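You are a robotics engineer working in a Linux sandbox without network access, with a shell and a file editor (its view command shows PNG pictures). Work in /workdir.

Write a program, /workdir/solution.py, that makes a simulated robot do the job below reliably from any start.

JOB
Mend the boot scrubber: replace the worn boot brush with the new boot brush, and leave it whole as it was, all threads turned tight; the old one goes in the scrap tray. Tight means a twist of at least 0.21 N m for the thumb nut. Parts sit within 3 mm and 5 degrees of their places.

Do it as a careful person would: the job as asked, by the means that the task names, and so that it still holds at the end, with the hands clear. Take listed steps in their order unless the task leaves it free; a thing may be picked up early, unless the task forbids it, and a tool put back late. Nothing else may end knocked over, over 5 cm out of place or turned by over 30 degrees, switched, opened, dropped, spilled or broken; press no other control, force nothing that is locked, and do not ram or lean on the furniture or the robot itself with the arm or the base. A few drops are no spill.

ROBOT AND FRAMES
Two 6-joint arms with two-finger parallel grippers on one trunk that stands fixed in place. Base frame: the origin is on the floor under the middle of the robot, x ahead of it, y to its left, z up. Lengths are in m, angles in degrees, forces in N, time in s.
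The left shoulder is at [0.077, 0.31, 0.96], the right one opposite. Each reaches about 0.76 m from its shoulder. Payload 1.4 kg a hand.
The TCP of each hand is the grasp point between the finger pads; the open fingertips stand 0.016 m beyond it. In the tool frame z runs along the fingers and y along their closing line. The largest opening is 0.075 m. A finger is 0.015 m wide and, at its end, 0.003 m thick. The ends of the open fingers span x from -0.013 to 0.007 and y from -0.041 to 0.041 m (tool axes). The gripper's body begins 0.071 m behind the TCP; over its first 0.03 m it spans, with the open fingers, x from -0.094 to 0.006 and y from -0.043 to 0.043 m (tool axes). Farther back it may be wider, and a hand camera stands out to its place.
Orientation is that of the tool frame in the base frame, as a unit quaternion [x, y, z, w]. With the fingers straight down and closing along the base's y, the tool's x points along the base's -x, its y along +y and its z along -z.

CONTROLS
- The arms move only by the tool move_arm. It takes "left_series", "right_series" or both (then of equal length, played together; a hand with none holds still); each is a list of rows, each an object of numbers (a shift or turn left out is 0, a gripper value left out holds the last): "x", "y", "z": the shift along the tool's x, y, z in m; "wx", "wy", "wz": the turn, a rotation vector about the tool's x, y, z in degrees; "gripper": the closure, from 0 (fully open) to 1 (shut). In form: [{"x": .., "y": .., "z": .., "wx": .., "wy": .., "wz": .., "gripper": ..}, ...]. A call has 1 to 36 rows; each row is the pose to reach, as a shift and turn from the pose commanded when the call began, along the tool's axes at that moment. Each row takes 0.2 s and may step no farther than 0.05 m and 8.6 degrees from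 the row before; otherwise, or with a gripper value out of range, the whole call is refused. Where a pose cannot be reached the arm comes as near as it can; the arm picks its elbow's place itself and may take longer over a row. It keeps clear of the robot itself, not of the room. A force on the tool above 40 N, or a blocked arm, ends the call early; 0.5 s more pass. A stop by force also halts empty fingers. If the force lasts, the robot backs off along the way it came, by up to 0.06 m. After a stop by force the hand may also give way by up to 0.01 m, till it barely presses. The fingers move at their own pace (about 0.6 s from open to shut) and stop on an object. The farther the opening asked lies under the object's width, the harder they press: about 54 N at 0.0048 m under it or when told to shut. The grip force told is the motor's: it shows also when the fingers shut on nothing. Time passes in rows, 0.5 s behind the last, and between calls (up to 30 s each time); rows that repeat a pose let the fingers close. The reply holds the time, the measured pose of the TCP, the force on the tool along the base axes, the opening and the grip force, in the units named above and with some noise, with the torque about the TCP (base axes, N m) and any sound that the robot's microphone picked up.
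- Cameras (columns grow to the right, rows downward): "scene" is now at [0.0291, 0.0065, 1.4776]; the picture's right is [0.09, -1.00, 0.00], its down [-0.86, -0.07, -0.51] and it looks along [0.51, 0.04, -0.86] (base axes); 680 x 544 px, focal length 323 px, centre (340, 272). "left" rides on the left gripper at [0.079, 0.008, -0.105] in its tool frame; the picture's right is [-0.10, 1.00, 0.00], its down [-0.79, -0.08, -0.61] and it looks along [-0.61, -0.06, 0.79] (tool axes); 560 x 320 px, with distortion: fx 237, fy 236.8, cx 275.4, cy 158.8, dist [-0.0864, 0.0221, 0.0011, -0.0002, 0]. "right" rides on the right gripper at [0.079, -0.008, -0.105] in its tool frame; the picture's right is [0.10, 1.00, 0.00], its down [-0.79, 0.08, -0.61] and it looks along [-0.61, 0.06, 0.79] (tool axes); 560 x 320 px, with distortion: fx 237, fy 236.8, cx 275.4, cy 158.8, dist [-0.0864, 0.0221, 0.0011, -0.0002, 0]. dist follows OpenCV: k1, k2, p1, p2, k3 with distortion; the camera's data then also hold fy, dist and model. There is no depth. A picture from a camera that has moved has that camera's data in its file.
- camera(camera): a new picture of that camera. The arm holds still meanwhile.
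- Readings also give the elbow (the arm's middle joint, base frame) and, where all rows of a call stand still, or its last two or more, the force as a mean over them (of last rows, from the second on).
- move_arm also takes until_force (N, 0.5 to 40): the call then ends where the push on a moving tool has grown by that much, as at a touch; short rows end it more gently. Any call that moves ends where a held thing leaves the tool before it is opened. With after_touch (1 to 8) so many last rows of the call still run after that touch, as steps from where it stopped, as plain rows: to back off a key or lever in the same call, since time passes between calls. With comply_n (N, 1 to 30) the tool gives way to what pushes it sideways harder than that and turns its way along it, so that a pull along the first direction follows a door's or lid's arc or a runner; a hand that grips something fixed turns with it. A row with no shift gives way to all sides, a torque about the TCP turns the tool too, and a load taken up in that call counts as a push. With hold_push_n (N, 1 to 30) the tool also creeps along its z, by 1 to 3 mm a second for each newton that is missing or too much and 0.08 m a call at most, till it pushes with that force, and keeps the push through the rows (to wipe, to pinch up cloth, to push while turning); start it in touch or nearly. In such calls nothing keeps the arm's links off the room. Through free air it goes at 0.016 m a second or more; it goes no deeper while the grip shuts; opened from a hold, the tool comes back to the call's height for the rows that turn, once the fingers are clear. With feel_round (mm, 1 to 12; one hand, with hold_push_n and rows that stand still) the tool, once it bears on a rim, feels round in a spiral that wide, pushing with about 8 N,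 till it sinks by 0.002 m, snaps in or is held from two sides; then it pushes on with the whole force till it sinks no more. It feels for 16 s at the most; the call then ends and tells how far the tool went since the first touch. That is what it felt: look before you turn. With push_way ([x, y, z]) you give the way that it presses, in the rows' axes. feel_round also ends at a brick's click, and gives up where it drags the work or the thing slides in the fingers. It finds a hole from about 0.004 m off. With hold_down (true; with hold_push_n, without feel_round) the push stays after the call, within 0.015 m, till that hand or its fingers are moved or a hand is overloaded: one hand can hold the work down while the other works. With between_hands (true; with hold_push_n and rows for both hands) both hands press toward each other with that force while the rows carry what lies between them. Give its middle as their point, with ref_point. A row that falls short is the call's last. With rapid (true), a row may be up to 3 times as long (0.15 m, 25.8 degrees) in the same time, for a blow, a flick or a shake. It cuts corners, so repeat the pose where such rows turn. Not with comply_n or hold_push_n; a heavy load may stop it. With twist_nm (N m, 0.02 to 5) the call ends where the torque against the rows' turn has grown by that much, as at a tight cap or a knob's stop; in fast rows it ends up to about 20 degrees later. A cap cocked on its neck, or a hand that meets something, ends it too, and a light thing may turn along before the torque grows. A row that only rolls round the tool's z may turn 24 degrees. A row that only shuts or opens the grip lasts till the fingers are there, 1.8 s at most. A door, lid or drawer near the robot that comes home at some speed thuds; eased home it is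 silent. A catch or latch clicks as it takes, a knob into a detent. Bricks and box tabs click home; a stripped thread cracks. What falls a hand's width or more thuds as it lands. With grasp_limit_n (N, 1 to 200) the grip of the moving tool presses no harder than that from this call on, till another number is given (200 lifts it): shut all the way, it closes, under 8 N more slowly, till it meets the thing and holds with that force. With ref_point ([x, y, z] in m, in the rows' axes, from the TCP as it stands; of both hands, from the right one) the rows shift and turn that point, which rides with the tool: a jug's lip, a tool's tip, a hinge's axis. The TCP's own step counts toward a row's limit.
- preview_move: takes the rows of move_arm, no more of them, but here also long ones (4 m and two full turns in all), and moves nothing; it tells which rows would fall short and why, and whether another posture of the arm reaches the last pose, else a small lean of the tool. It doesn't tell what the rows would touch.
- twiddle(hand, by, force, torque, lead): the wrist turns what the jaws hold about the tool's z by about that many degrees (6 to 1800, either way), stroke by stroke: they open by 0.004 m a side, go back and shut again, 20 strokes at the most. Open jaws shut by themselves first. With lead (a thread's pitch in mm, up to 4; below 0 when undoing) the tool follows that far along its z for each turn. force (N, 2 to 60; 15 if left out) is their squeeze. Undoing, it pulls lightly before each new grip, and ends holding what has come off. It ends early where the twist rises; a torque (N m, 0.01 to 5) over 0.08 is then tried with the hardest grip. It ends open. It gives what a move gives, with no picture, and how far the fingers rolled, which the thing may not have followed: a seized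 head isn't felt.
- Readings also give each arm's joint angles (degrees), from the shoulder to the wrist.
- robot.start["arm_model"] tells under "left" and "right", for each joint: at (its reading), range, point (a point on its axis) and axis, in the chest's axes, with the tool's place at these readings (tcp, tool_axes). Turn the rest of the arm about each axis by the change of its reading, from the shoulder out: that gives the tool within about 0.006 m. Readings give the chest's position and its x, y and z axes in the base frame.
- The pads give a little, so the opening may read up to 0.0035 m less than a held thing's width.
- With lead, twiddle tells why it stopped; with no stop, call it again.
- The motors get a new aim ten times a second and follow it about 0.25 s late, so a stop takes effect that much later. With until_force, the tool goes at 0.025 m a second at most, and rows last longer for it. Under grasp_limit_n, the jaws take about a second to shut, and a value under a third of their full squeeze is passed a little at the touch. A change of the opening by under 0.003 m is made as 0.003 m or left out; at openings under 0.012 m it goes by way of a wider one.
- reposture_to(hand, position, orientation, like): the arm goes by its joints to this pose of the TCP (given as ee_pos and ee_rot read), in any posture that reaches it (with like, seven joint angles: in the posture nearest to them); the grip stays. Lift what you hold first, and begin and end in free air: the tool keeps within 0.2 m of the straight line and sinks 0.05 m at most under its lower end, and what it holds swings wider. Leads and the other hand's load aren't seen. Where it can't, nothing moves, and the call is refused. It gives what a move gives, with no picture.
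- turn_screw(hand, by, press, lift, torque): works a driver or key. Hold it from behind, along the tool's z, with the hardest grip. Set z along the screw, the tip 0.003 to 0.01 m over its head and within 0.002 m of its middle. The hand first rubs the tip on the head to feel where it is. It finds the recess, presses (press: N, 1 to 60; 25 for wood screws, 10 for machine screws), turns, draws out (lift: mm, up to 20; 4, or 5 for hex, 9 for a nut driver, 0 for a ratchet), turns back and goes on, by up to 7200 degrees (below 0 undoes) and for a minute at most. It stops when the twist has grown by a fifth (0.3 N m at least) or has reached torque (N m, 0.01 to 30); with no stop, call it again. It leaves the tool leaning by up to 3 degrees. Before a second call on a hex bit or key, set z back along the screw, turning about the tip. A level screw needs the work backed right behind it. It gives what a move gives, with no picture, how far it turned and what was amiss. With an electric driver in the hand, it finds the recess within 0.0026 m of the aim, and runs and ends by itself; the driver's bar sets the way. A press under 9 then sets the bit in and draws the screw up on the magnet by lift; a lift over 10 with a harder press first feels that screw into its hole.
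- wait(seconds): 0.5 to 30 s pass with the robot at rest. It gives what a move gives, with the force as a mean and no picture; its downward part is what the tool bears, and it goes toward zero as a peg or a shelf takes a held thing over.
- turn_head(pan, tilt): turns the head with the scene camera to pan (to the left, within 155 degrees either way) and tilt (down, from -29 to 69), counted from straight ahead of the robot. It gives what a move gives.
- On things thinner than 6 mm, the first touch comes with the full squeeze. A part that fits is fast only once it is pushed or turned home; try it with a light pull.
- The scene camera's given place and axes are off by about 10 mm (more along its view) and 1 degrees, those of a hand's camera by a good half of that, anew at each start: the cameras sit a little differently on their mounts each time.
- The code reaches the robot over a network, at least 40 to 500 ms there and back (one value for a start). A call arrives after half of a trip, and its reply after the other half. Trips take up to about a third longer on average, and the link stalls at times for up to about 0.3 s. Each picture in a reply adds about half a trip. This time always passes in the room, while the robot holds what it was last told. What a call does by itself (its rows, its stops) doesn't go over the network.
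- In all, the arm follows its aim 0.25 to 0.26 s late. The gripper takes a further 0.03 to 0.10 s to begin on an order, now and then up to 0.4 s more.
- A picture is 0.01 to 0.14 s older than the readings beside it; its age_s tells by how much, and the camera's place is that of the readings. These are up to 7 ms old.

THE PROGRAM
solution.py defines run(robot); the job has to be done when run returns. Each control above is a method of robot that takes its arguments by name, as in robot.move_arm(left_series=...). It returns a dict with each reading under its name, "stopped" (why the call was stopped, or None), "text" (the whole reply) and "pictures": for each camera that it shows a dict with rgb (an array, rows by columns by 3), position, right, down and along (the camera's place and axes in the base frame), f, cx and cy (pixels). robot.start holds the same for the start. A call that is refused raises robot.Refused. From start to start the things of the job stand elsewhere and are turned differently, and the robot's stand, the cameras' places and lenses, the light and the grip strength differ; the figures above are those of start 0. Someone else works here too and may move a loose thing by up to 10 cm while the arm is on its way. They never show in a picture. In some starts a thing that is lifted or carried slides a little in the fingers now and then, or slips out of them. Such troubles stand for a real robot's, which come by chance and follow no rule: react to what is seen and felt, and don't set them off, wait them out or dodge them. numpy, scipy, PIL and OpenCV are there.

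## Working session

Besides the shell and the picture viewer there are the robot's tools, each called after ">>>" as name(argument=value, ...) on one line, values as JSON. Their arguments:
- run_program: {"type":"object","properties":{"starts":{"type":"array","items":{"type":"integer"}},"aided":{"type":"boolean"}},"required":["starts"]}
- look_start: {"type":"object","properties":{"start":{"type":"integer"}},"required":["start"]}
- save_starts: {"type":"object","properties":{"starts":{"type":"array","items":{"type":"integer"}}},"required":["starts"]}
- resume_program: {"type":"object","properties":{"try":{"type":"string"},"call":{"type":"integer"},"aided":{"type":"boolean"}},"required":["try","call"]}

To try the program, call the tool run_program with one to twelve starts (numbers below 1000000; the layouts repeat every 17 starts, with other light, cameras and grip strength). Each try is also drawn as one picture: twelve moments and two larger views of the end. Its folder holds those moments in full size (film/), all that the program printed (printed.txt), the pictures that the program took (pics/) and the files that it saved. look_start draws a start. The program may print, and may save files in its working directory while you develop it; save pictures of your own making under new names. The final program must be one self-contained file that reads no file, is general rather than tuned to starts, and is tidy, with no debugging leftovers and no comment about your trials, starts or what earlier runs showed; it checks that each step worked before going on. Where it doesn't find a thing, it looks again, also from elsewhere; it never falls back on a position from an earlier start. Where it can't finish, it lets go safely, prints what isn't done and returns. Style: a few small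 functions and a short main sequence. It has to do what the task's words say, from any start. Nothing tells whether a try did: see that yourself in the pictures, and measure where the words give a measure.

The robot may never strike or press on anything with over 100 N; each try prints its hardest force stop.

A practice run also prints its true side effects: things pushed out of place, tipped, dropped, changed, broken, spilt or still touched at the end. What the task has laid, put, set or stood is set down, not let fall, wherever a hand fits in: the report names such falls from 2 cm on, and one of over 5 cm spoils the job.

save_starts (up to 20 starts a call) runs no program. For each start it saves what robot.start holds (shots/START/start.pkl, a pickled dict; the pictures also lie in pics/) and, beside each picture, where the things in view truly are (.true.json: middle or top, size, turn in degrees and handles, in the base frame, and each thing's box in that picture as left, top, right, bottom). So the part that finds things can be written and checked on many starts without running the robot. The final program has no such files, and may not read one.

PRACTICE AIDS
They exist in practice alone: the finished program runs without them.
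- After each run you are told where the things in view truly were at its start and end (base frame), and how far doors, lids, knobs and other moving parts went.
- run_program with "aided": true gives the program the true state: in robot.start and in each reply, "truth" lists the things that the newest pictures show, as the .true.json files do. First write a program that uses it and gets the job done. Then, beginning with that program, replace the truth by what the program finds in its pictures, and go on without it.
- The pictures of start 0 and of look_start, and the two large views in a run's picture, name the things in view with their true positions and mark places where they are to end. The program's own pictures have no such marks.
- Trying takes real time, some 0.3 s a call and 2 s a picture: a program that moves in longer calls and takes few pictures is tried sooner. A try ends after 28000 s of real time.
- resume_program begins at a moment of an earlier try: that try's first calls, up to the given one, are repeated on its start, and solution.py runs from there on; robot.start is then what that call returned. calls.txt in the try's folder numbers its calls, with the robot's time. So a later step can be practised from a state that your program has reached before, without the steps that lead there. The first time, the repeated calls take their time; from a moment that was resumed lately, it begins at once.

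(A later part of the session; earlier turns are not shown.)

```bash
cd /workdir && cat src/d_arm.py src/e_world.py
```

```text
# ---------------------------------------------------------------- the arms

JOINTS = [0, 1, 3, 4, 5, 6]  # the third of the seven readings is a blank
STICKING = np.radians([0.21, 0.68, 0.4, 0.34, 0.3, 0.29])  # how far a moving joint trails its command
FULL_OPENING, ROW_TIME = 0.075, 0.2


class Arm:
    """One arm. Poses are true tool poses: the joint readings corrected by what its camera has shown."""

    def __init__(self, robot, name):
        self.robot, self.name, self.side = robot, name, 1 if name == "left" else -1
        model, chest = robot.start["arm_model"][name], np.array(robot.start["chest position"])
        self.zero, self.limits = np.radians(model["at"])[JOINTS], np.radians(model["range"])[JOINTS]
        self.points, self.axes = np.array(model["point"])[JOINTS] + chest, np.array(model["axis"])[JOINTS]
        self.axes /= norm(self.axes, axis=1, keepdims=True)
        self.tool = from_axes(model["tool_axes"], model["tcp"] + chest)
        self.offsets = np.zeros(6)
        self.read(robot.start)
        self.aim, self.closure, self.load, self.grasp = self.joints, 0.0, None, None
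        self.drag, self.sag, self.learning = np.zeros(6), np.zeros(6), 1.0
        self.mount = inv(self.forward(self.joints)[0]) @ View(robot.start["pictures"][name]).pose

    def forward(self, joints):
        """Tool pose and Jacobian."""
        pose, axes, points = np.eye(4), [], []
        for axis, point, angle in zip(self.axes, self.points, joints - self.zero):
            axes.append(pose[:3, :3] @ axis)
            points.append(apply(pose, point))
            pose = pose @ from_vector(np.r_[point, axis * angle]) @ shift(*-point)
        pose = pose @ self.tool
        return pose, np.c_[np.cross(axes, pose[:3, 3] - points), axes].T

    def inverse(self, goal, joints):
        """Joint angles for a tool pose, limits aside, or None if the arm is too short."""
        for _ in range(25):
            pose, jacobian = self.forward(joints)
            miss = np.r_[goal[:3, 3] - pose[:3, 3], cv2.Rodrigues(goal[:3, :3] @ pose[:3, :3].T)[0][:, 0]]
            if abs(miss).max() < 1e-5:
                return joints
            step = np.linalg.solve(jacobian.T @ jacobian + 1e-6 * np.eye(6), jacobian.T @ miss)
            joints = joints + step * min(1, 0.5 / abs(step).max())
        return None

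    def bearing(self, pose):
        return np.degrees(np.arctan2(*(pose[:2, 3] - self.points[0, :2])[::-1]))

    def roll(self, pose):
        """How far a tool pose is turned from the arm's own direction."""
        return (yaw_of(pose @ DOWN) - self.bearing(pose) + 180) % 360 - 180

    def solve(self, goal):
        """The joint readings at which the tool is truly at goal, or None."""
        azimuth, roll = np.radians([self.bearing(goal), self.roll(goal)])
        joints = self.inverse(goal, np.array([azimuth * self.axes[0, 2], 0.6, 1.2, 1.1, np.pi / 2, roll * self.side]))
        return None if joints is None else joints - self.offsets

    def slack(self, *goals):
        """Degrees left to the nearest joint limit over these poses; negative if one is out of reach."""
        worst = np.inf
        for goal in goals:
            joints = self.solve(goal)
            if joints is None:
                return -90.0
            worst = min(worst, np.degrees(np.minimum(joints - self.limits[:, 0], self.limits[:, 1] - joints).min()))
        return worst

    def read(self, reply):
        self.reply, self.opening = reply, reply[self.name + "_gripper_width"]
        self.force, self.twist = np.array(reply[self.name + "_ft_force"]), reply[self.name + "_ft_torque"][2]
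        told = from_axes(Rotation.from_quat(reply[self.name + "_ee_rot"]).as_matrix().T, reply[self.name + "_ee_pos"])
        rough = np.radians(reply[self.name + "_joint angles"])[JOINTS]
        fine = self.inverse(told, rough)
        self.joints = rough if fine is None else rough + np.clip(fine - rough, -0.005, 0.005)

    @property
    def pose(self):
        return self.forward(self.joints + self.offsets)[0]

    def send(self, aims, closures, **options):
        """Play joint commands as the rows of one call."""
        start, rows = inv(self.forward(self.aim)[0]), []
        for aim, closure in zip(aims, closures):
            v = to_vector(start @ self.forward(aim)[0])
            rows.append(dict(zip(("x", "y", "z", "wx", "wy", "wz", "gripper"),
                                 np.r_[v[:3], np.degrees(v[3:]), closure].tolist())))
        self.read(self.robot.move_arm(**{self.name + "_series": rows}, **options))
        self.aim, self.closure = aims[-1], closures[-1]
        whole = not self.reply["stopped"] and "out of reach" not in self.reply["text"]
        if not whole or "hold_push_n" in options:
            self.aim, self.drag, self.sag, self.learning = self.joints, np.zeros(6), np.zeros(6), 1.0
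        DEBUG("move", self, options, len(rows))
        return whole

    def play(self, path, closures=None, touching=False, **options):
        """Follow joint postures, aiming past each by what friction and load hold back. True if nothing stopped it."""
        rows, at = [(self.aim, self.closure)], self.joints
        longest, widest = (0.05, 25) if options.get("rapid") else (0.048, 8.4)
        for joints, closure in zip(path, closures or [self.closure] * len(path)):
            last, moves = rows[-1][0], abs(joints - at) > 0.001
            self.drag, at = np.where(moves, np.sign(joints - at) * STICKING, self.drag), np.where(moves, joints, at)
            aim = np.where(moves, at + self.drag + self.sag, last)
            aim = np.clip(aim, self.limits[:, 0] + 0.006, self.limits[:, 1] - 0.006)
            distance, angle = gap(self.forward(last)[0], self.forward(aim)[0])
            count = int(max(distance / longest, angle / widest) * 1.03) + 1
            rows += [(last + (aim - last) * (k + 1) / count, closure) for k in range(count)]
        whole = all(self.send(*zip(*rows[k:k + 36]), **options) for k in range(1, len(rows), 36))
        if whole and not touching:
            self.sag = self.sag + self.learning * (self.aim - self.drag - self.sag - self.joints)
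            self.learning = 0.6
        return whole

    def postures(self, poses):
        path = [self.solve(pose) for pose in poses]
        if any(joints is None for joints in path):
            raise Mishap("a place is out of reach")
        return path

    def travel(self, *goals):
        """Go by the joints through these poses."""
        path = [self.joints]
        for joints in self.postures(goals):
            poses = [self.forward(path[-1] + (joints - path[-1]) * t)[0] for t in np.linspace(0, 1, 5)]
            count = int(max(max(d / 0.035, a / 14) for d, a in map(gap, poses, poses[1:])) * 4) + 1
            path += list(np.linspace(path[-1], joints, count + 1)[1:])
        return self.play(path[1:], rapid=True)

    def line(self, *goals, speed=0.08, **options):
        """Move the tool in straight lines through these poses."""
        poses = [self.pose]
        for goal in goals:
            start, (distance, angle) = poses[-1], gap(poses[-1], goal)
            count = int(max(distance / speed / ROW_TIME, angle / 6)) + 1
            poses += [between(start, goal, (k + 1) / count) for k in range(count)]
        return self.play(self.postures(poses[1:]), **options)

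    def settle(self, goal, within=0.001):
        """Creep up on goal till the readings say that the tool is there."""
        for _ in range(5):
            distance, angle = gap(self.pose, goal)
            if distance < within and angle < 0.7:
                return
            self.line(goal, goal, goal, speed=max(0.02, distance * 1.5))

    def relax(self):
        """Stop pressing on whatever the tool touches."""
        self.drag = np.zeros(6)
        self.send([self.joints + self.sag], [self.closure])

    def grip(self, opening):
        """Open the fingers so far, or shut them hard; returns the opening reached."""
        self.send([self.aim], [1 - opening / FULL_OPENING])
        self.learning = 1.0
        return self.opening

    def snap(self):
        view = View(self.robot.camera(camera=self.name)["pictures"][self.name])
        view.pose = self.pose @ self.mount
        if self.load:
            self.load.pose = self.pose @ inv(self.grasp)
        view.hand = [part.at(inv(self.mount)) for part in hand_parts(self.opening, self.side)]
        return view


# ---------------------------------------------------------------- what is known of the bench

BENCH = 0.78
WORK_AREA = shift(0.42, 0.1, BENCH) @ turn(z=180)
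PLATE_TOP, BRUSH_SEAT, FRAME_SEAT, NUT_SEAT = 0.0183, 0.019, 0.037, 0.040
STUD_SPAN, PITCH, THREAD_LENGTH = 0.125, 0.00125, 0.0075
# doubt about a pose, in mm and degrees along and about the thing's own axes
ROUGHLY, CLOSELY, IN_HAND = (15, 15, 8, 2, 2, 5), (4, 4, 3, 1, 1, 1.5), (4, 0.7, 2, 0.3, 4, 0.7)


class Thing:
    """Something on the bench; its origin is the middle of its foot.

    It is gripped across its width, at the height hold and at one of the offsets along it, the first if possible."""

    def __init__(self, name, parts, width=0.0, hold=0.0, offsets=(0,), turns=(0, 180)):
        self.name, self.parts, self.skin = name, parts, skin(parts)
        self.width, self.hold, self.offsets, self.turns = width, hold, offsets, turns
        self.opening, self.size = min(width + 0.018, FULL_OPENING), self.skin.max()
        self.pose, self.host, self.seated = shift(x=-5), None, False


class Place:
    """Where a thing is to go: on a host, or on the bench. It goes in by depth; a snug place is felt for."""

    def __init__(self, host, offset, depth=0.0, snug=False):
        self.host, self.offset, self.depth, self.snug = host, offset, depth, snug

    @property
    def pose(self):
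        return self.host.pose @ self.offset if self.host else self.offset

    def turned(self, angle):
        return Place(self.host, self.offset @ turn(z=angle), self.depth, self.snug)


class World:
    def __init__(self, robot):
        self.robot, self.head_error = robot, np.eye(4)
        self.arms = Arm(robot, "left"), Arm(robot, "right")
        self.base, self.tray = Thing("scrubber", base_parts()), Thing("scrap tray", tray_parts())
        self.frame = Thing("scraper frame", frame_parts(), 0.06, 0.003, (-0.012, 0.0))
        self.worn = Thing("worn brush", brush_parts(True), 0.052, 0.0155, (0.0, -0.02, 0.02, -0.04, 0.04, -0.06, 0.06))
        self.new = Thing("new brush", brush_parts(False), 0.052, 0.0155, (-0.035, -0.05, -0.02, 0.0))
        self.nuts = [Thing(side + " nut", nut_parts(), 0.031, 0.0115, turns=range(0, 360, 20))
                     for side in ("left", "right")]
        self.things = [self.base, self.tray, self.frame, self.worn, self.new] + self.nuts
        self.seats = {self.frame: shift(z=FRAME_SEAT), self.worn: shift(z=BRUSH_SEAT),
                      self.nuts[0]: shift(-STUD_SPAN, 0, NUT_SEAT), self.nuts[1]: shift(STUD_SPAN, 0, NUT_SEAT)}
        for thing, seat in self.seats.items():
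            thing.pose, thing.host, thing.seated = self.base.pose @ seat, self.base, True

    def group(self, thing):
        return [other for other in self.things if other is thing or other.host is thing]

    def move(self, thing, pose):
        """Note a new pose of a thing; what rests on it goes along."""
        change = pose @ inv(thing.pose)
        for other in self.group(thing):
            other.pose = change @ other.pose

    def shape(self, things, origin):
        return [part.at(inv(origin) @ thing.pose) for thing in things for part in thing.parts]

    def besides(self, thing):
        return [other for other in self.things if other not in self.group(thing)]

    def room(self, points, thing):
        """How far the points are from all other things; negative inside one."""
        return min((points @ part.faces[:, :3].T + part.faces[:, 3]).max(1).min()
                   for part in self.shape(self.besides(thing), np.eye(4)))

    def match(self, view, thing, guess, spread, reach):
        seen, share = fit_outline(view, self.shape(self.group(thing), thing.pose), inv(view.pose) @ guess, spread,
                                  self.shape(self.besides(thing), view.pose) + view.hand, reach)
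        DEBUG("look", thing.name, round(share, 2), to_vector(inv(guess) @ view.pose @ seen) * ([1000] * 3 + [57.3] * 3))
        return view.pose @ seen, share

    def fit(self, view, thing, spread, reach):
        """Correct a thing's pose from a picture. False if it isn't seen there."""
        pose, share = self.match(view, thing, thing.pose, spread, reach)
        if share > 0.45:
            self.move(thing, pose)
        return share > 0.45

    def may_lie(self, thing, pose, doubt):
        """Whether a thing could rest at this pose: on something, in nothing, and not where its twin is."""
        room = self.room(apply(pose, thing.skin), thing)
        twins = [other for other in self.besides(thing) if other.width == thing.width != 0]
        return (-doubt < room and min(room, pose[2, 3] - BENCH - 0.01) < doubt
                and all(gap(pose, twin.pose)[0] > 0.025 for twin in twins))

    def search(self, view, thing, middle, radius):
        """Look for a thing all round middle, on the bench or on other things. False if it isn't seen."""
        parts, found = self.shape(self.group(thing), thing.pose), []
        pose, share = self.match(view, thing, thing.pose, ROUGHLY, 16)
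        if share > 0.7 and self.may_lie(thing, pose, 0.007):
            found.append((0.6 + share, pose))
        for height in (0, PLATE_TOP, NUT_SEAT, 0.06) if thing.width else (0,):
            plane = shift(*middle[:2, 3], BENCH + height) @ turn(z=yaw_of(middle))
            for likeness, guess in likely_places(view, parts, plane, radius):
                if self.may_lie(thing, guess, 0.012):
                    pose, share = self.match(view, thing, guess, ROUGHLY, 10)
                    if share > 0.45 and likeness + share > 1 and self.may_lie(thing, pose, 0.007):
                        found.append((likeness + share, pose))
                    DEBUG("cand", height, round(likeness, 2), round(share, 2), pose[:3, 3] * 1000)
        if found:
            self.move(thing, max(found, key=lambda f: f[0])[1])
        return bool(found)
```

```bash
cd /workdir && cat src/g_calibrate.py
```

```text
# ---------------------------------------------------------------- looking about

PAD = shift(-0.0025, 0, 0.008)  # the spot on the finger pads that takes hold
CRUISE = BENCH + 0.125  # an empty hand travels at this height


def hand_at(place, yaw=0.0, lean=0.0):
    """Tool pose with the pads at a place: turned to yaw, then leaning about the closing line, camera side down."""
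    return shift(*place[:3, 3]) @ turn(z=yaw) @ turn(y=-lean) @ DOWN @ inv(PAD)


def at_height(pose, z):
    return shift(z=z - pose[2, 3]) @ pose


def aloft(arm, pose, z=CRUISE):
    """The tool pose at that height, tipped outward as far as the arm's reach asks for."""
    pose = at_height(pose, z)
    pivot = shift(*pose[:3, 3]) @ turn(z=arm.bearing(pose))
    return max((pivot @ turn(y=-tip) @ inv(pivot) @ pose for tip in range(0, 50, 5)), key=lambda p: min(arm.slack(p), 4))


def rise(arm, z=CRUISE):
    if arm.pose[2, 3] < z - 0.01:
        arm.line(*[aloft(arm, arm.pose, step) for step in np.linspace(arm.pose[2, 3], z, 5)[1:]], speed=0.15)


def go_home(arm, y=0.32):
    goal = hand_at(shift(0.26, y * arm.side, 1.02))
    if gap(arm.pose, goal)[0] > 0.04:
        rise(arm)
        arm.travel(goal)


def take_turn(world, arm):
    """Get the other arm out of this one's way, and this one up from the bench."""
    for other in world.arms:
        if other is not arm and other.pose[1, 3] * other.side < 0.4:
            go_home(other)
    rise(arm)


def hover(arm, place, z, roll, lean):
    arm.travel(aloft(arm, hand_at(place, arm.bearing(place) + roll, lean), z))


def head_view(world, pan=12):
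    for arm in world.arms:
        go_home(arm, 0.6 if arm.side > 0 else 0.38)
    world.robot.turn_head(pan=pan, tilt=56)
    view = View(world.robot.camera(camera="scene")["pictures"]["scene"])
    view.pose = world.head_error @ view.pose
    return view


def find(world, thing):
    """Search for a thing with the nearer hand's camera and the head's, from one side after another."""
    known = thing.pose[0, 3] > 0
    middle = thing.pose if known else WORK_AREA
    arm = world.arms[int(middle[1, 3] < 0)]
    for roll, pan in ((0, 12), (50, -10), (-50, 35)):
        if known or roll:
            take_turn(world, arm)
            hover(arm, middle, CRUISE + 0.06, roll, 10)
            if world.search(arm.snap(), thing, middle, 0.2):
                return
        if world.search(head_view(world, pan), thing, WORK_AREA, 0.55):
            return
    raise Failed(f"the {thing.name} is nowhere to be seen")


def look(world, arm, thing, spread, reach):
    """Correct the poses of a thing's host and of the thing by the hand's camera. False if it isn't seen."""
    view = arm.snap()
    if thing.host and world.fit(view, thing.host, spread, reach):
        return thing.seated or world.fit(view, thing, CLOSELY, 10)
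    return not thing.seated and world.fit(view, thing, spread, reach)


def free_places(world, thing):
    """Places on the bare bench for a thing, roomy ones to its front left first."""
    cells, found, near = 200, [], shift(-0.2, 0.2) @ thing.pose
    room = bare_bench(head_view(world), WORK_AREA, cells)
    spots = np.argwhere(room[::3, ::3] > 0.04)[:, ::-1] * 3
    for angle in range(0, 180, 15):
        footprint = np.unique(np.int32(apply(turn(z=angle), thing.skin)[:, :2] / CELL), axis=0)
        x, y = np.clip(spots[:, None] + footprint, 0, 2 * cells).T
        margins, offsets = room[y, x].min(0), (spots - cells) * CELL
        costs = norm(offsets - (inv(WORK_AREA) @ near)[:2, 3], axis=1) - 5 * np.minimum(margins, 0.04)
        while (margins > 0.015).any():
            best = np.argmin(np.where(margins > 0.015, costs, np.inf))
            found.append((costs[best], Place(None, WORK_AREA @ shift(*offsets[best]) @ turn(z=angle))))
            margins[norm(offsets - offsets[best], axis=1) < 0.06] = 0
    return [place for _, place in sorted(found, key=lambda f: f[0])]


# ---------------------------------------------------------------- getting to know the arms

def find_camera_mount(arm):
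    """Where the hand camera truly sits, from how it sees its own fingers in front of the wall."""
    rise(arm, 1.0)
    go_home(arm)
    for lean in (80, 95, 65):
        arm.travel(hand_at(shift(0.40, 0.3 * arm.side, 1.15), 0, lean))
        view = arm.snap()
        fits = [fit_outline(view, hand_parts(arm.opening, arm.side), shift(x, y) @ inv(arm.mount),
                            (8, 8, 8, 0.5, 0.5, 0.5), reach=24)
                for x, y in product((-0.009, 0, 0.009), repeat=2)]
        seen, share = max(fits, key=lambda fit: fit[1])
        seen, share = fit_outline(view, hand_parts(arm.opening, arm.side), seen, (5, 5, 5, 0.3, 0.3, 0.3))
        DEBUG("mount", share, to_vector(inv(arm.mount) @ inv(seen)) * 1000)
        if share > 0.75:
            arm.mount = inv(seen)
            return
    raise Failed(f"the {arm.name} hand's camera does not show its fingers")


def find_joint_offsets(world, arm):
    """What the joint readings are off by, from how the scrubber looks from several postures."""
    base, sightings = world.base, []
    first = at_height(level(base.pose), BENCH)
    go_home(arm)
    take_turn(world, arm)
    for u, v, z, lean, roll in ((.08, -.06, .16, 15, 0), (.16, -.02, .14, 15, -50), (.04, -.02, .14, 5, 45),
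                                (.10, -.03, .14, 35, 25), (.125, 0, .11, 10, -25)):
        hover(arm, first @ shift(-u * arm.side, v), BENCH + z, roll * arm.side, lean)
        view = arm.snap()
        tries = [world.match(view, base, base.pose @ shift(x, y), (20, 20, 20, 6, 6, 6), 24)
                 for x, y in product((0,) if sightings else (-0.03, 0, 0.03), repeat=2)]
        pose, share = max(tries, key=lambda t: t[1])
        if share < 0.6:
            continue
        sightings.append((arm.joints, inv(arm.pose) @ pose))

        def misses(x):
            gaps = [to_vector(inv(arm.forward(joints + x[:6])[0] @ seen) @ first @ from_vector(x[6:]))
                    for joints, seen in sightings]
            return np.r_[np.ravel(gaps / np.repeat([.001, .004], 3)), x[:6] / .03, x[6:] / [.015, .015, .002, .001, .001, .03]]

        best = least_squares(misses, np.zeros(12), loss="soft_l1")
        arm.offsets = best.x[:6]
        world.move(base, first @ from_vector(best.x[6:]))
        DEBUG("cal", np.degrees(arm.offsets), best.x[6:] * 1000, np.abs(best.fun[:-12]).max())
    if len(sightings) < 3:
        raise Failed(f"the {arm.name} hand's camera does not find the scrubber")


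def get_ready(world):
    for arm in world.arms:
        find_camera_mount(arm)
    find(world, world.base)
    seen = world.base.pose
    for arm in world.arms:
        find_joint_offsets(world, arm)
    world.head_error = world.base.pose @ inv(seen)
    find(world, world.tray)
    find(world, world.new)
```

```bash
cd /workdir && cat src/h_carry.py src/i_nuts.py src/z_main.py
```

```text
# ---------------------------------------------------------------- picking up and putting down

def holds(arm, thing):
    return abs(arm.opening - thing.width) < 0.004


def carry(arm, *goals, **options):
    """Move the hand with its load in straight lines."""
    if not arm.line(*goals, **options) or not holds(arm, arm.load):
        raise Mishap(f"the {arm.load.name} slipped or met something")


def way_between(world, thing, start, end):
    """Poses that lift a thing over the scrubber and take it across, turning it mostly on the open side."""
    height = 0.066 if thing in world.nuts and gap(start, end)[0] < 0.1 else 0.088
    outward = gap(end, world.base.pose)[0] > gap(start, world.base.pose)[0]
    turned = [between(start, end, t * t if outward else t * (2 - t)) for t in np.linspace(0, 1, 7)]
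    return [shift(*(xy - pose[:2, 3])) @ at_height(pose, BENCH + height)
            for xy, pose in zip(np.linspace(start[:2, 3], end[:2, 3], 7), turned)]


def fits_hand(world, arm, thing, pose, margin):
    """Whether the arm reaches this tool pose, so many degrees inside its limits, with room to open its fingers."""
    room = world.room(apply(pose, hand_skin(thing.opening, arm.side)), thing)
    return arm.slack(pose) > margin and room > min(0.002, 0.0015 * margin - 0.003)


def route(world, arm, thing, starts, grasp, place, margin):
    """The easiest of the start poses and turn of the place between which the arm can carry a thing; or None."""
    def effort(start, end):
        return gap(start, end.pose)[1] + abs(arm.roll(start @ grasp)) + abs(arm.roll(end.pose @ grasp))

    ends = [end for end in map(place.turned, thing.turns) if starts and fits_hand(world, arm, thing, end.pose @ grasp, margin)]
    for start, end in sorted(product(starts, ends), key=lambda pair: effort(*pair)):
        swing = np.radians(gap(start, end.pose)[1]) * thing.size
        if swing < 0.3 and arm.slack(*[pose @ grasp for pose in way_between(world, thing, start, end.pose)]) > margin:
            return start, end
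    return None


def plan(world, thing, place):
    """An arm, a grasp (the tool's pose in the thing's frame) and the thing's pose to go with it; or None."""
    def effort(arm, lean, offset, margin):
        far = arm.side * (thing.pose[1, 3] + place.pose[1, 3])
        return abs(lean - 3) + 700 * abs(offset - thing.offsets[0]) + {12: 0, 4: 12, 1: 200}[margin] - 50 * far

    ways = product(world.arms, range(-25, 41, 5), thing.offsets, (12, 4, 1))
    for arm, lean, offset, margin in sorted(ways, key=lambda way: effort(*way)):
        grasp = hand_at(shift(offset, 0, thing.hold), 0, lean)
        starts = [thing.pose @ turn(z=angle) for angle in thing.turns]
        starts = [start for start in starts if fits_hand(world, arm, thing, start @ grasp, margin)]
        found = route(world, arm, thing, starts, grasp, place, margin)
        if found:
            DEBUG("plan", thing.name, arm.name, lean, offset, arm.roll(found[0] @ grasp), arm.roll(found[1].pose @ grasp))
            return arm, grasp, found[0]
    return None


def take(arm, thing):
    """Note that the shut fingers hold the thing."""
    if not holds(arm, thing):
        raise Mishap(f"the fingers missed the {thing.name}")
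    arm.load, arm.grasp, thing.host, thing.seated = thing, inv(thing.pose) @ arm.pose, None, False


def viewpoint(thing, grasp, height):
    """A tool pose over the grasp, drawn back so that the hand's camera shows the thing's near end."""
    return shift(z=height) @ thing.pose @ shift(-4 * height * thing.size) @ grasp


def pick(world, thing, place):
    """Grip a thing in a way that lets it be put in its place; returns the arm."""
    way = plan(world, thing, place)
    if not way:
        raise Failed(f"neither arm can bring the {thing.name} to its place")
    arm, grasp, thing.pose = way
    take_turn(world, arm)
    arm.grip(thing.opening)
    arm.travel(aloft(arm, viewpoint(thing, grasp, 0.1)))
    if not look(world, arm, thing, ROUGHLY, 24):
        raise Mishap(f"the {thing.name} is not where it was")
    arm.line(viewpoint(thing, grasp, 0.035))
    if not look(world, arm, thing, CLOSELY, 12):
        raise Mishap(f"the {thing.name} is not where it was")
    arm.settle(shift(z=0.014) @ thing.pose @ grasp, 0.0015)
    arm.line(thing.pose @ grasp, speed=0.03, touching=True)
    arm.grip(0)
    take(arm, thing)
    return arm


def circle(arm, goal, radius):
    """Press toward goal while going round it, rocking a little about the upright."""
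    angles = np.linspace(0, 4 * np.pi, 17)
    sizes = radius * np.minimum(1, 1.7 * np.sin(angles / 4))
    carry(arm, *[shift(*(goal[:3, 3] + [r * np.cos(a), r * np.sin(a), 0])) @ turn(z=300 * r * np.sin(1.5 * a))
                 @ shift(*-goal[:3, 3]) @ goal for a, r in zip(angles, sizes)], touching=True)


def lower(arm, goal):
    """Go down through goal till the load is held up and pressed on lightly; returns how far above goal that is."""
    aim = left = arm.pose[2, 3] - goal[2, 3]
    while left - aim < 0.007:
        aim -= 0.005
        carry(arm, shift(z=aim) @ goal, shift(z=aim) @ goal, speed=0.03, touching=True)
        left = arm.pose[2, 3] - goal[2, 3]
        DEBUG("lower", round(aim * 1000, 1), (arm.pose[:3, 3] - goal[:3, 3]) * 1000)
    return left


def line_up(world, arm, place, height):
    """Hold the load so high over its place, by a picture that shows both."""
    arm.settle(shift(z=height) @ place.pose @ arm.grasp, 0.0015)
    view = arm.snap()
    if place.host:
        world.fit(view, place.host, CLOSELY, 8)
    if world.fit(view, arm.load, IN_HAND, 10):
        arm.grasp = inv(arm.load.pose) @ arm.pose


def carry_over(world, arm, place):
    """Lift the load and carry it over its place; returns that place, turned to suit the arm."""
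    thing, start = arm.load, arm.pose @ inv(arm.grasp)
    carry(arm, way_between(world, thing, start, place.pose)[0] @ arm.grasp, speed=0.04)
    if world.fit(arm.snap(), thing, IN_HAND, 14):
        arm.grasp = inv(thing.pose) @ arm.pose
    for _ in range(3):
        start = arm.pose @ inv(arm.grasp)
        found = next(filter(None, (route(world, arm, thing, [start], arm.grasp, place, m) for m in (4, 2, 0))), None)
        if not found:
            raise Mishap(f"the {thing.name} is held awkwardly")
        place = found[1]
        carry(arm, *[pose @ arm.grasp for pose in way_between(world, thing, start, place.pose)], speed=0.16)
        view, before = arm.snap(), place.pose
        if place.host and not world.fit(view, place.host, ROUGHLY, 20):
            if not world.search(view, place.host, place.host.pose, 0.13):
                find(world, place.host)
        elif gap(before, place.pose)[0] < 0.02:
            return place
    raise Mishap(f"the place of the {thing.name} is not to be seen")


def release(arm):
    arm.relax()
    arm.grip(arm.load.opening)
    arm.load = None
    rise(arm)


def insert(world, arm, place):
    """Work the load into a snug place, circling ever wider where it is held up."""
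    for _ in range(4):
        for height in (0.016, 0.005):
            line_up(world, arm, place, place.depth + height)
        goal = place.pose @ arm.grasp
        arm.settle(shift(z=place.depth + 0.004) @ goal)
        DEBUG("aligned", (arm.pose[:3, 3] - goal[:3, 3]) * 1000)
        for radius in arm.load.width * np.array([0.1, 0.1, 0.13, 0.16]):
            left = lower(arm, goal)
            circle(arm, shift(z=left - 0.006) @ goal, radius)
            DEBUG("circled", (arm.pose[:3, 3] - goal[:3, 3]) * 1000)
            if left < 0.0045:
                return
        carry(arm, shift(z=place.depth + 0.012) @ goal, speed=0.04)
    raise Mishap(f"the {arm.load.name} does not go into its place")


def put(world, arm, place):
    """Set the load down in its place and see that it lies there."""
    thing, place = arm.load, carry_over(world, arm, place)
    if place.snug:
        insert(world, arm, place)
    else:
        line_up(world, arm, place, place.depth + 0.016)
        lower(arm, place.pose @ arm.grasp)
    release(arm)
    thing.pose, thing.host = place.pose, place.host
    arm.travel(aloft(arm, viewpoint(thing, arm.grasp, 0.1)))
    seen = look(world, arm, thing, ROUGHLY, 12)
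    astray = norm(apply(thing.pose, thing.skin) - apply(place.pose, thing.skin), axis=1).max()
    DEBUG("put", thing.name, seen, round(astray * 1000, 1))
    if not seen or astray > (0.005 + place.depth / 4 if place.snug else 0.025):
        raise Mishap(f"the {thing.name} does not lie in its place")
    if place.snug:
        thing.pose, thing.seated = place.pose, True


def let_go(arm):
    """Set down what the hand may hold, right where it is, and rise."""
    if arm.load:
        try:
            lower(arm, arm.pose)
        except Mishap:
            pass
        arm.load.pose = arm.pose @ inv(arm.grasp)
        release(arm)
    elif arm.closure > 0.9:
        arm.grip(FULL_OPENING)
    rise(arm)


def persist(action, world, thing, *more):
    """Do something with a thing; after any mishap, let go, find the thing and begin again."""
    for attempt in range(8):
        try:
            return action(world, thing, *more)
        except Mishap as mishap:
            print(f"Trying again: {mishap}.")
            DEBUG("MISHAP", mishap)
            for arm in world.arms:
                let_go(arm)
            if not thing.seated or attempt > 2:
                thing.host, thing.seated = None, False
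            find(world, thing.host or thing)
    raise Failed(f"the {thing.name} is not in its place")


def bring(world, thing, place):
    def move(*_):
        put(world, next((arm for arm in world.arms if arm.load is thing), None) or pick(world, thing, place), place)

    persist(move, world, thing)


def set_aside(world, thing):
    place = next((place for place in free_places(world, thing) if plan(world, thing, place)), None)
    if not place:
        raise Failed(f"there is no room for the {thing.name}")
    DEBUG("aside", place.pose[:3, 3], yaw_of(place.pose))
    bring(world, thing, place)


# ---------------------------------------------------------------- the thumb nuts

TIGHT = 0.65  # N m as read; the joints' friction makes up to 0.25 of it


def undone(world, nut):
    """The share of the thread that lies under the nut."""
    return (inv(world.base.pose @ world.seats[nut]) @ nut.pose)[2, 3] / THREAD_LENGTH


def on_nut(nut, yaw, lean, lift=0.0):
    return hand_at(nut.pose @ shift(z=nut.hold + lift), yaw, lean)


def plan_strokes(world, nut):
    """The arm and lean that give a wide stroke about the nut, and that stroke's yaws, anticlockwise."""
    ways = []
    for arm, lean in product(world.arms, range(0, 31, 5)):
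        run = []
        for yaw in arm.bearing(nut.pose) + np.linspace(-100, 100, 13):
            run = run + [yaw] if arm.slack(on_nut(nut, yaw, lean), on_nut(nut, yaw, lean, 0.04)) > 3 else []
            if len(run) > 3:
                ways.append((2.5 * len(run) - lean + 100 * arm.side * nut.pose[1, 3], arm, lean, run))
    if not ways:
        raise Failed(f"the {nut.name} is out of reach")
    return max(ways, key=lambda way: way[0])[1:]


def strokes(world, nut, way):
    """Grip the nut time and again at the start of a stroke (way 1 undoes); yields the arm and the stroke's poses."""
    arm, lean, yaws = plan_strokes(world, nut)
    DEBUG("strokes", arm.name, lean, yaws[0] - arm.bearing(nut.pose), yaws[-1] - arm.bearing(nut.pose))
    yaws, lead = yaws[::way], np.ptp(yaws) / 360 * PITCH
    take_turn(world, arm)
    arm.grip(nut.opening)
    arm.travel(aloft(arm, on_nut(nut, yaws[0], lean)))
    for spread, reach, lift in ((ROUGHLY, 24, 0.03), (CLOSELY, 10, 0.014)):
        if not world.fit(arm.snap(), world.base, spread, reach):
            raise Mishap("the scrubber is not where it was")
        arm.line(on_nut(nut, yaws[0], lean, lift))
    for _ in range(int(1.7 * THREAD_LENGTH / lead)):
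        arm.settle(on_nut(nut, yaws[0], lean), 0.002)
        arm.grip(0)
        if not holds(arm, nut):
            raise Mishap(f"the fingers missed the {nut.name}")
        height = np.clip(undone(world, nut) * THREAD_LENGTH + way * lead, 0, THREAD_LENGTH)
        nut.pose = world.base.pose @ world.seats[nut] @ shift(z=height)
        yield arm, [on_nut(nut, yaw, lean, 0.004 * way) for yaw in yaws]
        arm.grip(nut.opening)
        arm.play(arm.postures([on_nut(nut, yaw, lean) for yaw in yaws[::-1]]), rapid=True)
    rise(arm)


def unscrew(world, nut):
    """Turn the nut till it follows a light pull; the hand keeps hold of it."""
    for arm, poses in strokes(world, nut, 1):
        gripped = arm.pose[2, 3]
        arm.play(arm.postures(poses[1:]), touching=True, rapid=True)
        if undone(world, nut) > 0.8:
            arm.line(at_height(poses[-1], gripped + 0.012), touching=True)
            risen = arm.pose[2, 3] - gripped
            DEBUG("pull", risen * 1000)
            if risen > 0.0055:
                nut.pose = shift(*nut.pose[:3, 3]) @ shift(z=risen) @ turn(z=yaw_of(arm.pose @ DOWN))
                return take(arm, nut)
            arm.line(poses[-1], touching=True)
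    raise Failed(f"the {nut.name} does not come off")


def wind_up(arm, poses):
    """Turn on in small steps along the stroke for as long as the nut resists; True once it is tight."""
    steps = [between(a, b, t) for a, b in zip(poses, poses[1:]) for t in (0.25, 0.5, 0.75, 1)]
    ahead = [pose for pose in steps if arm.roll(pose) < arm.roll(arm.pose) - 2]
    for pose in ahead[:14]:
        if arm.twist > TIGHT:
            break
        arm.play(arm.postures([pose]), touching=True)
    return arm.twist > TIGHT


def tighten(world, nut):
    """Run the nut down, slowly toward the end, and turn it tight. False if it binds early or never does."""
    for arm, poses in strokes(world, nut, -1):
        if undone(world, nut) < 0.15:
            whole = arm.line(*poses[1:], touching=True, twist_nm=0.35)
        else:
            whole = arm.play(arm.postures(poses[1:]), touching=True, rapid=True, twist_nm=0.35)
        if (not whole or arm.twist > 0.4) and wind_up(arm, poses):
            DEBUG("tight", undone(world, nut), arm.twist)
            arm.relax()
            arm.grip(nut.opening)
            rise(arm)
            return undone(world, nut) < 0.25
    return False


# ---------------------------------------------------------------- the job

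def take_off(world, nut):
    persist(unscrew, world, nut)
    bring(world, nut, Place(world.base, shift(world.seats[nut][0, 3], -0.068, PLATE_TOP)))


def screw_on(world, nut):
    for _ in range(3):
        bring(world, nut, Place(world.base, world.seats[nut] @ shift(z=THREAD_LENGTH), 0.0095, snug=True))
        if persist(tighten, world, nut):
            return
        persist(unscrew, world, nut)
    raise Failed(f"the {nut.name} does not go tight on the frame")


def job(world):
    base, frame, (left_nut, right_nut) = world.base, world.frame, world.nuts
    return [("find the parts", get_ready),
            ("take off the left nut", take_off, left_nut),
            ("take off the right nut", take_off, right_nut),
            ("take off the scraper frame", set_aside, frame),
            ("put the worn brush in the scrap tray", bring, world.worn, Place(world.tray, shift(z=0.004) @ turn(z=90), 0.026)),
            ("fit the new brush", bring, world.new, Place(base, shift(z=BRUSH_SEAT), 0.006, snug=True)),
            ("put the scraper frame back", bring, frame, Place(base, shift(z=FRAME_SEAT), 0.026, snug=True)),
            ("screw the left nut tight", screw_on, left_nut),
            ("screw the right nut tight", screw_on, right_nut)]
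```

```bash
cd /workdir && cat dev.py res.sh lg.sh lg.py ed.py off.py; ls runs; ls runs/021_start49
```

```text
"""development helpers: join the sources, log to files"""
import glob,pickle,os,cv2,numpy as np
def source(): return ''.join(open(f).read() for f in sorted(glob.glob('/workdir/src/*.py')))
N=[0]; LOGF=[None]; FITS=[]
def log(*a):
    if LOGF[0] is None: LOGF[0]=open('dbg.txt','a')
    with np.printoptions(precision=2,suppress=True,linewidth=200):
        print(*a,file=LOGF[0],flush=True)
def overlay(view,uv,ok,s=2):
    im=cv2.resize(view.rgb[:,:,::-1],None,fx=s,fy=s,interpolation=cv2.INTER_CUBIC)
    for p,o in zip(uv,ok):
        cv2.circle(im,tuple((((p+0.5)*s-0.5)*16).astype(int)),16,(0,255,0) if o else (255,0,255),-1,cv2.LINE_AA,4)
    return im
MOVES=[]; SAVE=[True]; LAST=[0]
def DEBUG(kind,*a):
    if kind=='fit':
        FITS.append(a); del FITS[:-40]
        if SAVE[0]:
            N[0]+=1; os.makedirs('fits',exist_ok=True); cv2.imwrite('fits/%03d.jpg'%N[0],overlay(*a),[1,80]); LAST[0]=(N[0],len(a[2]))
    elif kind=='input':
        if SAVE[0]:
            v=a[0]; os.makedirs('fits',exist_ok=True)
            if getattr(v,'file',None) is None: v.file='fits/v%03d.png'%(N[0]+1); cv2.imwrite(v.file,v.rgb[:,:,::-1])
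            pk=lambda P:[p.__dict__ for p in P]
            pickle.dump(({k:x for k,x in v.__dict__.items() if k not in('rgb','colour','hand')},pk(a[1]),a[2],a[3],pk(a[4]),a[5]),open('fits/%03d.pkl'%(N[0]+1),'wb'))
    elif kind=='move':
        arm,opt,n=a; r=arm.reply
        MOVES.append((arm.name,arm.aim,arm.joints,n,opt,arm.load and arm.load.name,arm.closure,arm.force,r['time_s']))
        ex=[l for l in r['text'].split('\n') if not l.startswith(('left_','right_','time','chest','head','left joints','right joints'))]
        log('  t%.1f'%r['time_s'],arm.name[0],'n',n,arm.pose[:3,3]*1000,'F',arm.force,'Tz',r[arm.name+'_ft_torque'][2],'w',round(arm.opening*1000,1),'g',r[arm.name+'_grip_force'],opt or '',*ex)
    else:
        log(kind,*a,*(['fit',LAST[0]] if kind=='look' else []))
        if kind in('put','MISHAP','aligned') and ROBOT[0]: log('    truth',ROBOT[0].n,*short(ROBOT[0].last if kind=='put' else ROBOT[0].seen,'scrubber base','boot','frame','nut','tray'))
def load(g):
    g['DEBUG']=DEBUG; g['log']=log
    exec(compile(source(),'joined','exec'),g)
class Proxy:
    """counts calls; keeps the newest truth"""
    def __init__(s,robot,n=0):
        s.r=robot; s.n=n; s.start=robot.start; s.Refused=robot.Refused; s.truth={}; s.seen={}; s.note(robot.start)
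    def note(s,rep):
        for t in rep.get('truth') or []:
            k=t['name']
            if k=='thumb nut':
                old=[kk for kk in s.truth if kk.startswith('nut')]
                near=[kk for kk in old if np.linalg.norm(np.array(s.truth[kk]['centre'])-t['centre'])<0.02]
                k=near[0] if near else 'nut%d'%len(old)
            s.truth[k]=t
        s.last=rep
        if rep.get('truth'): s.seen=rep
    def __getattr__(s,k):
        f=getattr(s.r,k)
        def g(**a):
            rep=f(**a); s.n+=1; s.note(rep); return rep
        return g
def short(rep,*keys):
    return [(t['name'][:9],*[round(c*1000) for c in t['centre']],t.get('yaw'),t.get('tilt')) for t in rep.get('truth') or [] if 'centre' in t and any(k in t['name'] for k in keys)]
def save(world,tag):
    ix=lambda t: None if t is None else world.things.index(t)
    st={'n':world.robot.n,'arms':[{k:v for k,v in a.__dict__.items() if k not in('robot','reply')}|{'load':ix(a.load)} for a in world.arms],
        'poses':[(t.pose,ix(t.host),t.seated) for t in world.things],'extra':{k:v for k,v in world.__dict__.items() if isinstance(v,(np.ndarray,float,int))}}
    pickle.dump(st,open('state_%s.pkl'%tag,'wb')); log('== saved',tag,'call',world.robot.n)
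def restore(g,robot,path):
    st=pickle.load(open(path,'rb'))
    class R: start=pickle.load(open(os.path.dirname(path)+'/start.pkl','rb'))
    pickle.dump(R.start,open('start.pkl','wb'))
    w=g['World'](R); w.robot=Proxy(robot,st['n']); th=lambda i: None if i is None else w.things[i]
    for a,d in zip(w.arms,st['arms']): a.__dict__.update(d); a.robot=w.robot; a.load=th(a.load)
    for t,(p,h,*s) in zip(w.things,st['poses']): t.pose=p; t.host=th(h); t.seated=s[0] if s else t is w.worn
    w.__dict__.update(st['extra']); r=w.robot.wait(seconds=.5)
    for a in w.arms: a.read(r)
    return w
def main(g,robot,resume=None,first=0,last=99):
    import traceback
    if resume: w=restore(g,robot,resume)
    else: pickle.dump(robot.start,open('start.pkl','wb')); w=g['World'](Proxy(robot))
    ROBOT[0]=w.robot
    for i,(name,f,*a) in enumerate(g['job'](w)):
        if not first<=i<=last: continue
        log('=====',i,name)
        try: f(w,*a)
        except Exception as e: log('FAILED',i,name,repr(e),traceback.format_exc()[-700:]); print('FAILED',name,e); break
        save(w,str(i))
    else: log('ALL DONE')
    pickle.dump(MOVES,open('moves.pkl','wb'))
    for a in w.arms: g['let_go'](a); g['go_home'](a)
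    w.robot.camera(camera='scene')
ROBOT=[None]
#!/bin/bash
# res.sh RUN STATE [last]  -> solution.py resumes after that step; no args: whole job
if [ -z "$1" ]; then A=""; else A=",resume='/workdir/runs/$1/state_$2.pkl',first=$(($2+1)),last=${3:-99}"; grep "saved $2 " runs/$1/dbg.txt; fi
cat > solution.py <<F
import sys; sys.path.insert(0,'/workdir')
import dev; dev.load(globals())
def run(robot): dev.main(globals(),robot$A)
F
#!/bin/bash
python /workdir/lg.py "$@"
import sys,re
run,step=sys.argv[1:3]; drop=sys.argv[3] if len(sys.argv)>3 else r'^  t'; W=int(sys.argv[4]) if len(sys.argv)>4 else 170
on=False
for l in open(f'/workdir/runs/{run}/dbg.txt'):
    if l.startswith('====='): on=step=='all' or l.split()[1] in step.split(',')
    if on and not re.search(drop,l):
        l=l.rstrip().replace('np.float64','')
        if 'truth' in l:
            for a,b in(("scrubber ","scr"),("scraper f","fra"),("new boot ","new"),("worn boot","wor"),("thumb nut","nut"),("scrap tra","tra"),("'",""),(", ",","),(".0,",",")): l=l.replace(a,b)
        l=re.sub(r'\[[^\]]*\]',lambda m:re.sub(r'(\d\.\d)\d+',r'\1',m[0]),l); l=re.sub(r'(\d\.\d\d)\d+',r'\1',l)
        print(re.sub(r'\[ ','[',re.sub(' +',' ',l)).replace(' ]',']')[:W])
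def sub(f,a,b):
    f='/workdir/src/'+f if not f.endswith('dev.py') else f
    s=open(f).read(); assert s.count(a)==1,(f,a,s.count(a)); open(f,'w').write(s.replace(a,b))
def func(f,name,new):
    """replace a top-level function"""
    import re
    f='/workdir/src/'+f; s=open(f).read(); i=s.index('def %s('%name); m=re.search(r'\n\n\n|\n*\Z',s[i:])
    open(f,'w').write(s[:i]+new.strip('\n')+s[i+m.start():])
"""offline world from a run's saved state; arm put at a saved picture's pose"""
import sys; sys.path.insert(0,'/workdir')
import pickle,json,numpy as np,dev,cv2
dev.load(globals()); dev.SAVE[0]=False
def log(*a):
    with np.printoptions(precision=2,suppress=True,linewidth=200): print(*a)
dev.log=log
def world_at(run,state):
    st=pickle.load(open(f'/workdir/runs/{run}/state_{state}.pkl','rb'))
    class R: start=pickle.load(open(f'/workdir/runs/{run}/start.pkl','rb'))
    w=World(R); w.told={a.name:a.mount for a in w.arms}; th=lambda i: None if i is None else w.things[i]
    for a,d in zip(w.arms,st['arms']): a.__dict__.update(d); a.load=th(a.load)
    for t,(p,h,*s) in zip(w.things,st['poses']): t.pose=p; t.host=th(h); t.seated=bool(s and s[0])
    w.__dict__.update(st['extra']); return w
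def picture(run,n,cam):
    p=json.load(open(f'/workdir/runs/{run}/pics/{n:03d}_{cam}.json')); p['rgb']=cv2.imread(f'/workdir/runs/{run}/pics/{n:03d}_{cam}.png')[:,:,::-1].copy(); return p
def view_at(w,run,n,cam,opening):
    v=View(picture(run,n,cam)); a=w.arms[cam=='right']
    off=a.offsets; a.offsets=off*0; a.joints=a.solve(v.pose@inv(w.told[cam])); a.offsets=off; a.opening=opening
    v.pose=a.pose@a.mount; v.hand=[p.at(inv(a.mount)) for p in hand_parts(opening,a.side)]; return a,v
def fit_input(run,n):
    d,P,guess,spread,O,reach=pickle.load(open(f'/workdir/runs/{run}/fits/{n:03d}.pkl','rb'))
    v=View.__new__(View); v.__dict__.update(d); v.rgb=cv2.imread(f'/workdir/runs/{run}/'+d['file'])[:,:,::-1].copy()
    v.colour=cv2.GaussianBlur((v.rgb@OPPONENT.T).astype(np.float32),(0,0),.6)
    def mk(d): p=Part.__new__(Part); p.__dict__.update(d); return p
    return v,[mk(p) for p in P],guess,spread,[mk(p) for p in O],reach
def vec(M): return to_vector(M)*([1000]*3+[57.3]*3)
002_start0
003_start10
004_start10
004_start14
004_start3
004_start7
005_start10
006_start10
006_start3
006_start7
007_start10
008_start10
009_start10
010_start10
011_start10
012_start1
012_start10
012_start13
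012_start14
012_start15
012_start8
013_start8
014_start10
015_start17
015_start18
015_start19
015_start20
015_start21
015_start22
015_start23
015_start24
015_start25
016_start26
016_start27
016_start28
016_start29
016_start30
016_start31
016_start32
016_start33
017_start34
017_start37
017_start44
018_start37
019_start37
020_start37
021_start35
021_start38
021_start40
021_start46
021_start47
021_start49
calls.txt
dbg.txt
film
film.png
fits
moves.pkl
pics
printed.txt
solution.py
start.pkl
state_0.pkl
state_1.pkl
state_2.pkl
state_3.pkl
state_4.pkl
state_5.pkl
state_6.pkl
state_7.pkl
state_8.pkl
```

```bash
cd /workdir && ./lg.sh 021_start49 5 '^  t|^cand' 190 | head -90
```

```text
===== 5 fit the new brush
plan new brush left -5 -0.05 -23.19 100.01
look new brush 0.99 [-8.6 6.4 -3.5 0.5 0.2 -0.8] fit (110, 198)
look new brush 0.65 [2.2 2.2 -1.2 0.8 -0.0 0.1] fit (111, 225)
look new brush 0.71 [-1.4 -0.5 -0.4 0.0 1.3 0.0] fit (112, 159)
look scrubber 0.91 [1.8 -3.3 -0.9 0.5 -0.4 -0.6] fit (113, 167)
look scrubber 0.82 [1.7 -0.3 -1.8 -0.3 -0.6 0.1] fit (114, 192)
look new brush 0.61 [-2.3 -0.2 -1.5 -0.1 2.2 -0.2] fit (115, 164)
look scrubber 0.82 [-1.0 -0.0 -1.9 -0.1 -0.1 0.1] fit (116, 191)
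look new brush 0.32 [-0.5 -0.5 -2.5 -0. 5.0 -0.5] fit (117, 169)
aligned [0.6 -0.3 17.9]
 truth 405 (scr,532,142,819,-104,0) (new,545,193,843,76,13) (fra,526,550,791,-45,0) (nut,497,280,807,-30,0) (nut,433,38,807,-127,0) (wor,547,-200,803,178,0) (tra,526,-200,795,-91,0)
lower 13.0 [0.8 0.0 17.9]
lower 8.0 [0.1 -1.7 17.1]
circled [0.5 -1.8 18.2]
lower 13.3 [0.5 -1.3 17.7]
lower 8.3 [0.3 -0.8 16.9]
circled [0.7 -1.8 18.4]
lower 13.5 [0.3 -1.1 17.7]
lower 8.5 [0.1 -2.9 17.0]
circled [0.2 -1.5 17.8]
lower 12.8 [-0.3 -3.6 17.2]
lower 7.8 [0.4 -1.7 16.8]
circled [0.1 -2.6 17.3]
look scrubber 0.86 [0.1 0.1 -0.1 0.1 0.1 -0.1] fit (118, 185)
look new brush 0.14 [-1.3 -0.0 -0.9 0.0 1.8 -0.9] fit (119, 168)
look scrubber 0.86 [-1.5 -1.4 -3.5 -0.3 0.0 0.1] fit (120, 184)
look new brush 0.19 [-3.2 -0.2 -1.5 -0. 4.1 -0.7] fit (121, 171)
aligned [-0.0 -1.8 13.5]
 truth 435 (scr,532,142,819,-104,0) (new,545,189,842,76,13) (fra,526,550,791,-45,0) (nut,497,280,807,-30,0) (nut,433,38,807,-127,0) (wor,547,-200,803,178,0) (tra,526,-200,795,-91,0)
lower 8.6 [-1. -1.4 12.2]
MISHAP the new brush slipped or met something
 truth 437 (scr,532,142,819,-104,0) (new,544,189,842,75,13) (fra,526,550,791,-45,0) (nut,497,280,807,-30,0) (nut,433,38,807,-127,0) (wor,547,-200,803,178,0) (tra,526,-200,795,-91,0)
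lower -5.0 [0.5 -0.7 0.1]
lower -10.0 [0.5 -0.4 -0.4]
look new brush 0.38 [-3.0 0.9 -4.1 -0.5 1.4 -6.8] fit (122, 165)
look new brush 0.37 [0.9 -0.5 -1.9 -0.6 -0.0 2.] fit (123, 115)
look new brush 0.2 [10.3 5.0 -4.8 0.0 0.0 0.8] fit (124, 70)
look new brush 0.35 [0.6 2.6 1.6 -1.4 2.2 10.8] fit (125, 131)
look new brush 0.18 [-3.2 4.6 -0.6 -0.1 0.1 -1.4] fit (126, 44)
look new brush 0.0 [0. -0. 0. 0. 0. -0.] fit (126, 44)
look new brush 0.49 [-2.3 9.2 5.3 -3.8 -0.6 4.6] fit (127, 152)
look new brush 0.1 [2.5 1.0 -1.2 0.0 0.0 -0.4] fit (128, 86)
look new brush 0.13 [-0.4 -4.5 1.0 -0.2 0.2 2.6] fit (129, 166)
look new brush 0.0 [0. -0. 0. 0. 0. -0.] fit (129, 166)
look new brush 0.0 [0. -0. 0. 0. 0. -0.] fit (129, 166)
look new brush 0.26 [0.6 4.7 -2.6 0.7 1.5 0.9] fit (130, 80)
look new brush 0.66 [1.5 4.4 -3. 0.0 -3.9 6.2] fit (131, 151)
look new brush 0.2 [2.1 -4.2 -4.6 0.1 0.0 0.4] fit (132, 130)
look new brush 0.15 [6.9 3.1 1.4 0.0 0.0 -0.7] fit (133, 72)
look new brush 0.0 [0. -0. 0. 0. 0. -0.] fit (133, 72)
look new brush 0.31 [-0.9 2.4 -2.0 -0.2 1.2 -4.7] fit (134, 88)
look new brush 0.14 [-12.8 4.8 1.3 -0.4 -0.1 -1.0] fit (135, 101)
look new brush 0.64 [8.3 -4.1 -15.3 2.6 -4.5 6.6] fit (136, 155)
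look new brush 0.2 [10.1 -5.3 2.2 0.5 -0.1 3.1] fit (137, 83)
look new brush 0.08 [-0.0 0.8 -0. -0. -0. 0.1] fit (138, 12)
look new brush 0.21 [-3.6 -1.3 -0.5 0.9 -0.1 -2.2] fit (139, 94)
look new brush 0.38 [4.5 -7.3 -19.0 2.4 -0.0 4.3] fit (140, 159)
look new brush 0.13 [-0.5 -7.3 -0.7 -0.1 0.0 0.5] fit (141, 182)
look new brush 0.52 [2.1 1.1 2.2 -0.5 0.8 -6.2] fit (142, 80)
look new brush 0.68 [-9.3 -6.0 2.8 1.1 0.1 1.3] fit (143, 50)
look new brush 0.65 [-7.9 2.7 1.6 0.0 0.0 0.7] fit (144, 23)
look new brush 0.2 [17.4 -0.2 2.9 -0.1 0.5 3.0] fit (145, 69)
look new brush 0.35 [-10.5 -1.7 -2.1 0.5 0.0 0.1] fit (146, 48)
look new brush 0.34 [-8.0 2.8 1.5 -0.0 -0.0 1.3] fit (147, 41)
look new brush 0.75 [5.7 -10.7 7.3 -0.7 0.9 1.8] fit (148, 75)
look new brush 0.15 [12.7 -0.8 2.5 -0.2 0.0 2.5] fit (149, 71)
look new brush 0.22 [-2.1 6.4 0.3 0.0 0.2 -0.0] fit (150, 54)
look new brush 0.36 [-15.0 -1.3 -3.1 0.4 0.0 -0.8] fit (151, 55)
look new brush 0.23 [2.8 2.8 -0.8 0.1 0.2 -1.7] fit (152, 84)
look new brush 0.34 [-10.0 1.6 0.6 0.5 -0.1 0.4] fit (153, 76)
look new brush 0.77 [-2.4 -10.0 5.9 -0.5 0.7 7.6] fit (154, 79)
look new brush 0.22 [-2.4 5.0 -1.3 0.3 -0.1 2.2] fit (155, 85)
look new brush 0.28 [-1.2 -4.3 -0.3 0.4 0.0 -0.8] fit (156, 60)
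look new brush 0.21 [-8.6 20.3 3.6 -0.0 -0.0 2.2] fit (157, 72)
look new brush 0.82 [-9.0 -5.9 0.1 -0.4 0.6 7.2] fit (158, 79)
look new brush 0.22 [1.3 0.6 -2.5 0.0 -0.0 -2.3] fit (159, 91)
look new brush 0.12 [-3.5 13.1 2.2 -0.0 0.0 -1.2] fit (160, 76)
plan new brush left -10 -0.03 -104.33 -90.30
look new brush 0.57 [12.3 -16.1 7.4 1.1 1.3 7.6] fit (161, 155)
look new brush 0.55 [-1.6 0.8 4. -0.1 1.6 -1.2] fit (162, 247)
look new brush 0.88 [-2.8 0.1 2.4 0.0 8.9 0.0] fit (163, 188)
look scrubber 0.98 [1.1 1.8 6.6 0.7 0.4 -0.2] fit (164, 145)
look scrubber 0.91 [-0.1 -0.1 1.2 -0.0 0.0 -0.0] fit (165, 167)
look new brush 0.86 [-0.0 -0.0 -0.0 0.0 0.0 -0.] fit (166, 189)
look scrubber 0.92 [-1.4 0.2 -0.9 0. -0.2 0.1] fit (167, 184)
look new brush 0.8 [0.0 0.0 0.1 0.0 -0.1 0.0] fit (168, 188)
aligned [0.1 -0.2 10.8]
 truth 471 (scr,532,142,819,-104,0) (new,532,141,832,76,0) (fra,526,550,791,-45,0) (nut,497,280,807,-30,0) (nut,433,38,807,-127,0) (wor,547,-200,803,178,0) (tra,526,-200,795,-91,0)
lower 5.9 [1.8 -0.4 7.4]Exception ignored on flushing sys.stdout:
BrokenPipeError: [Errno 32] Broken pipe
```

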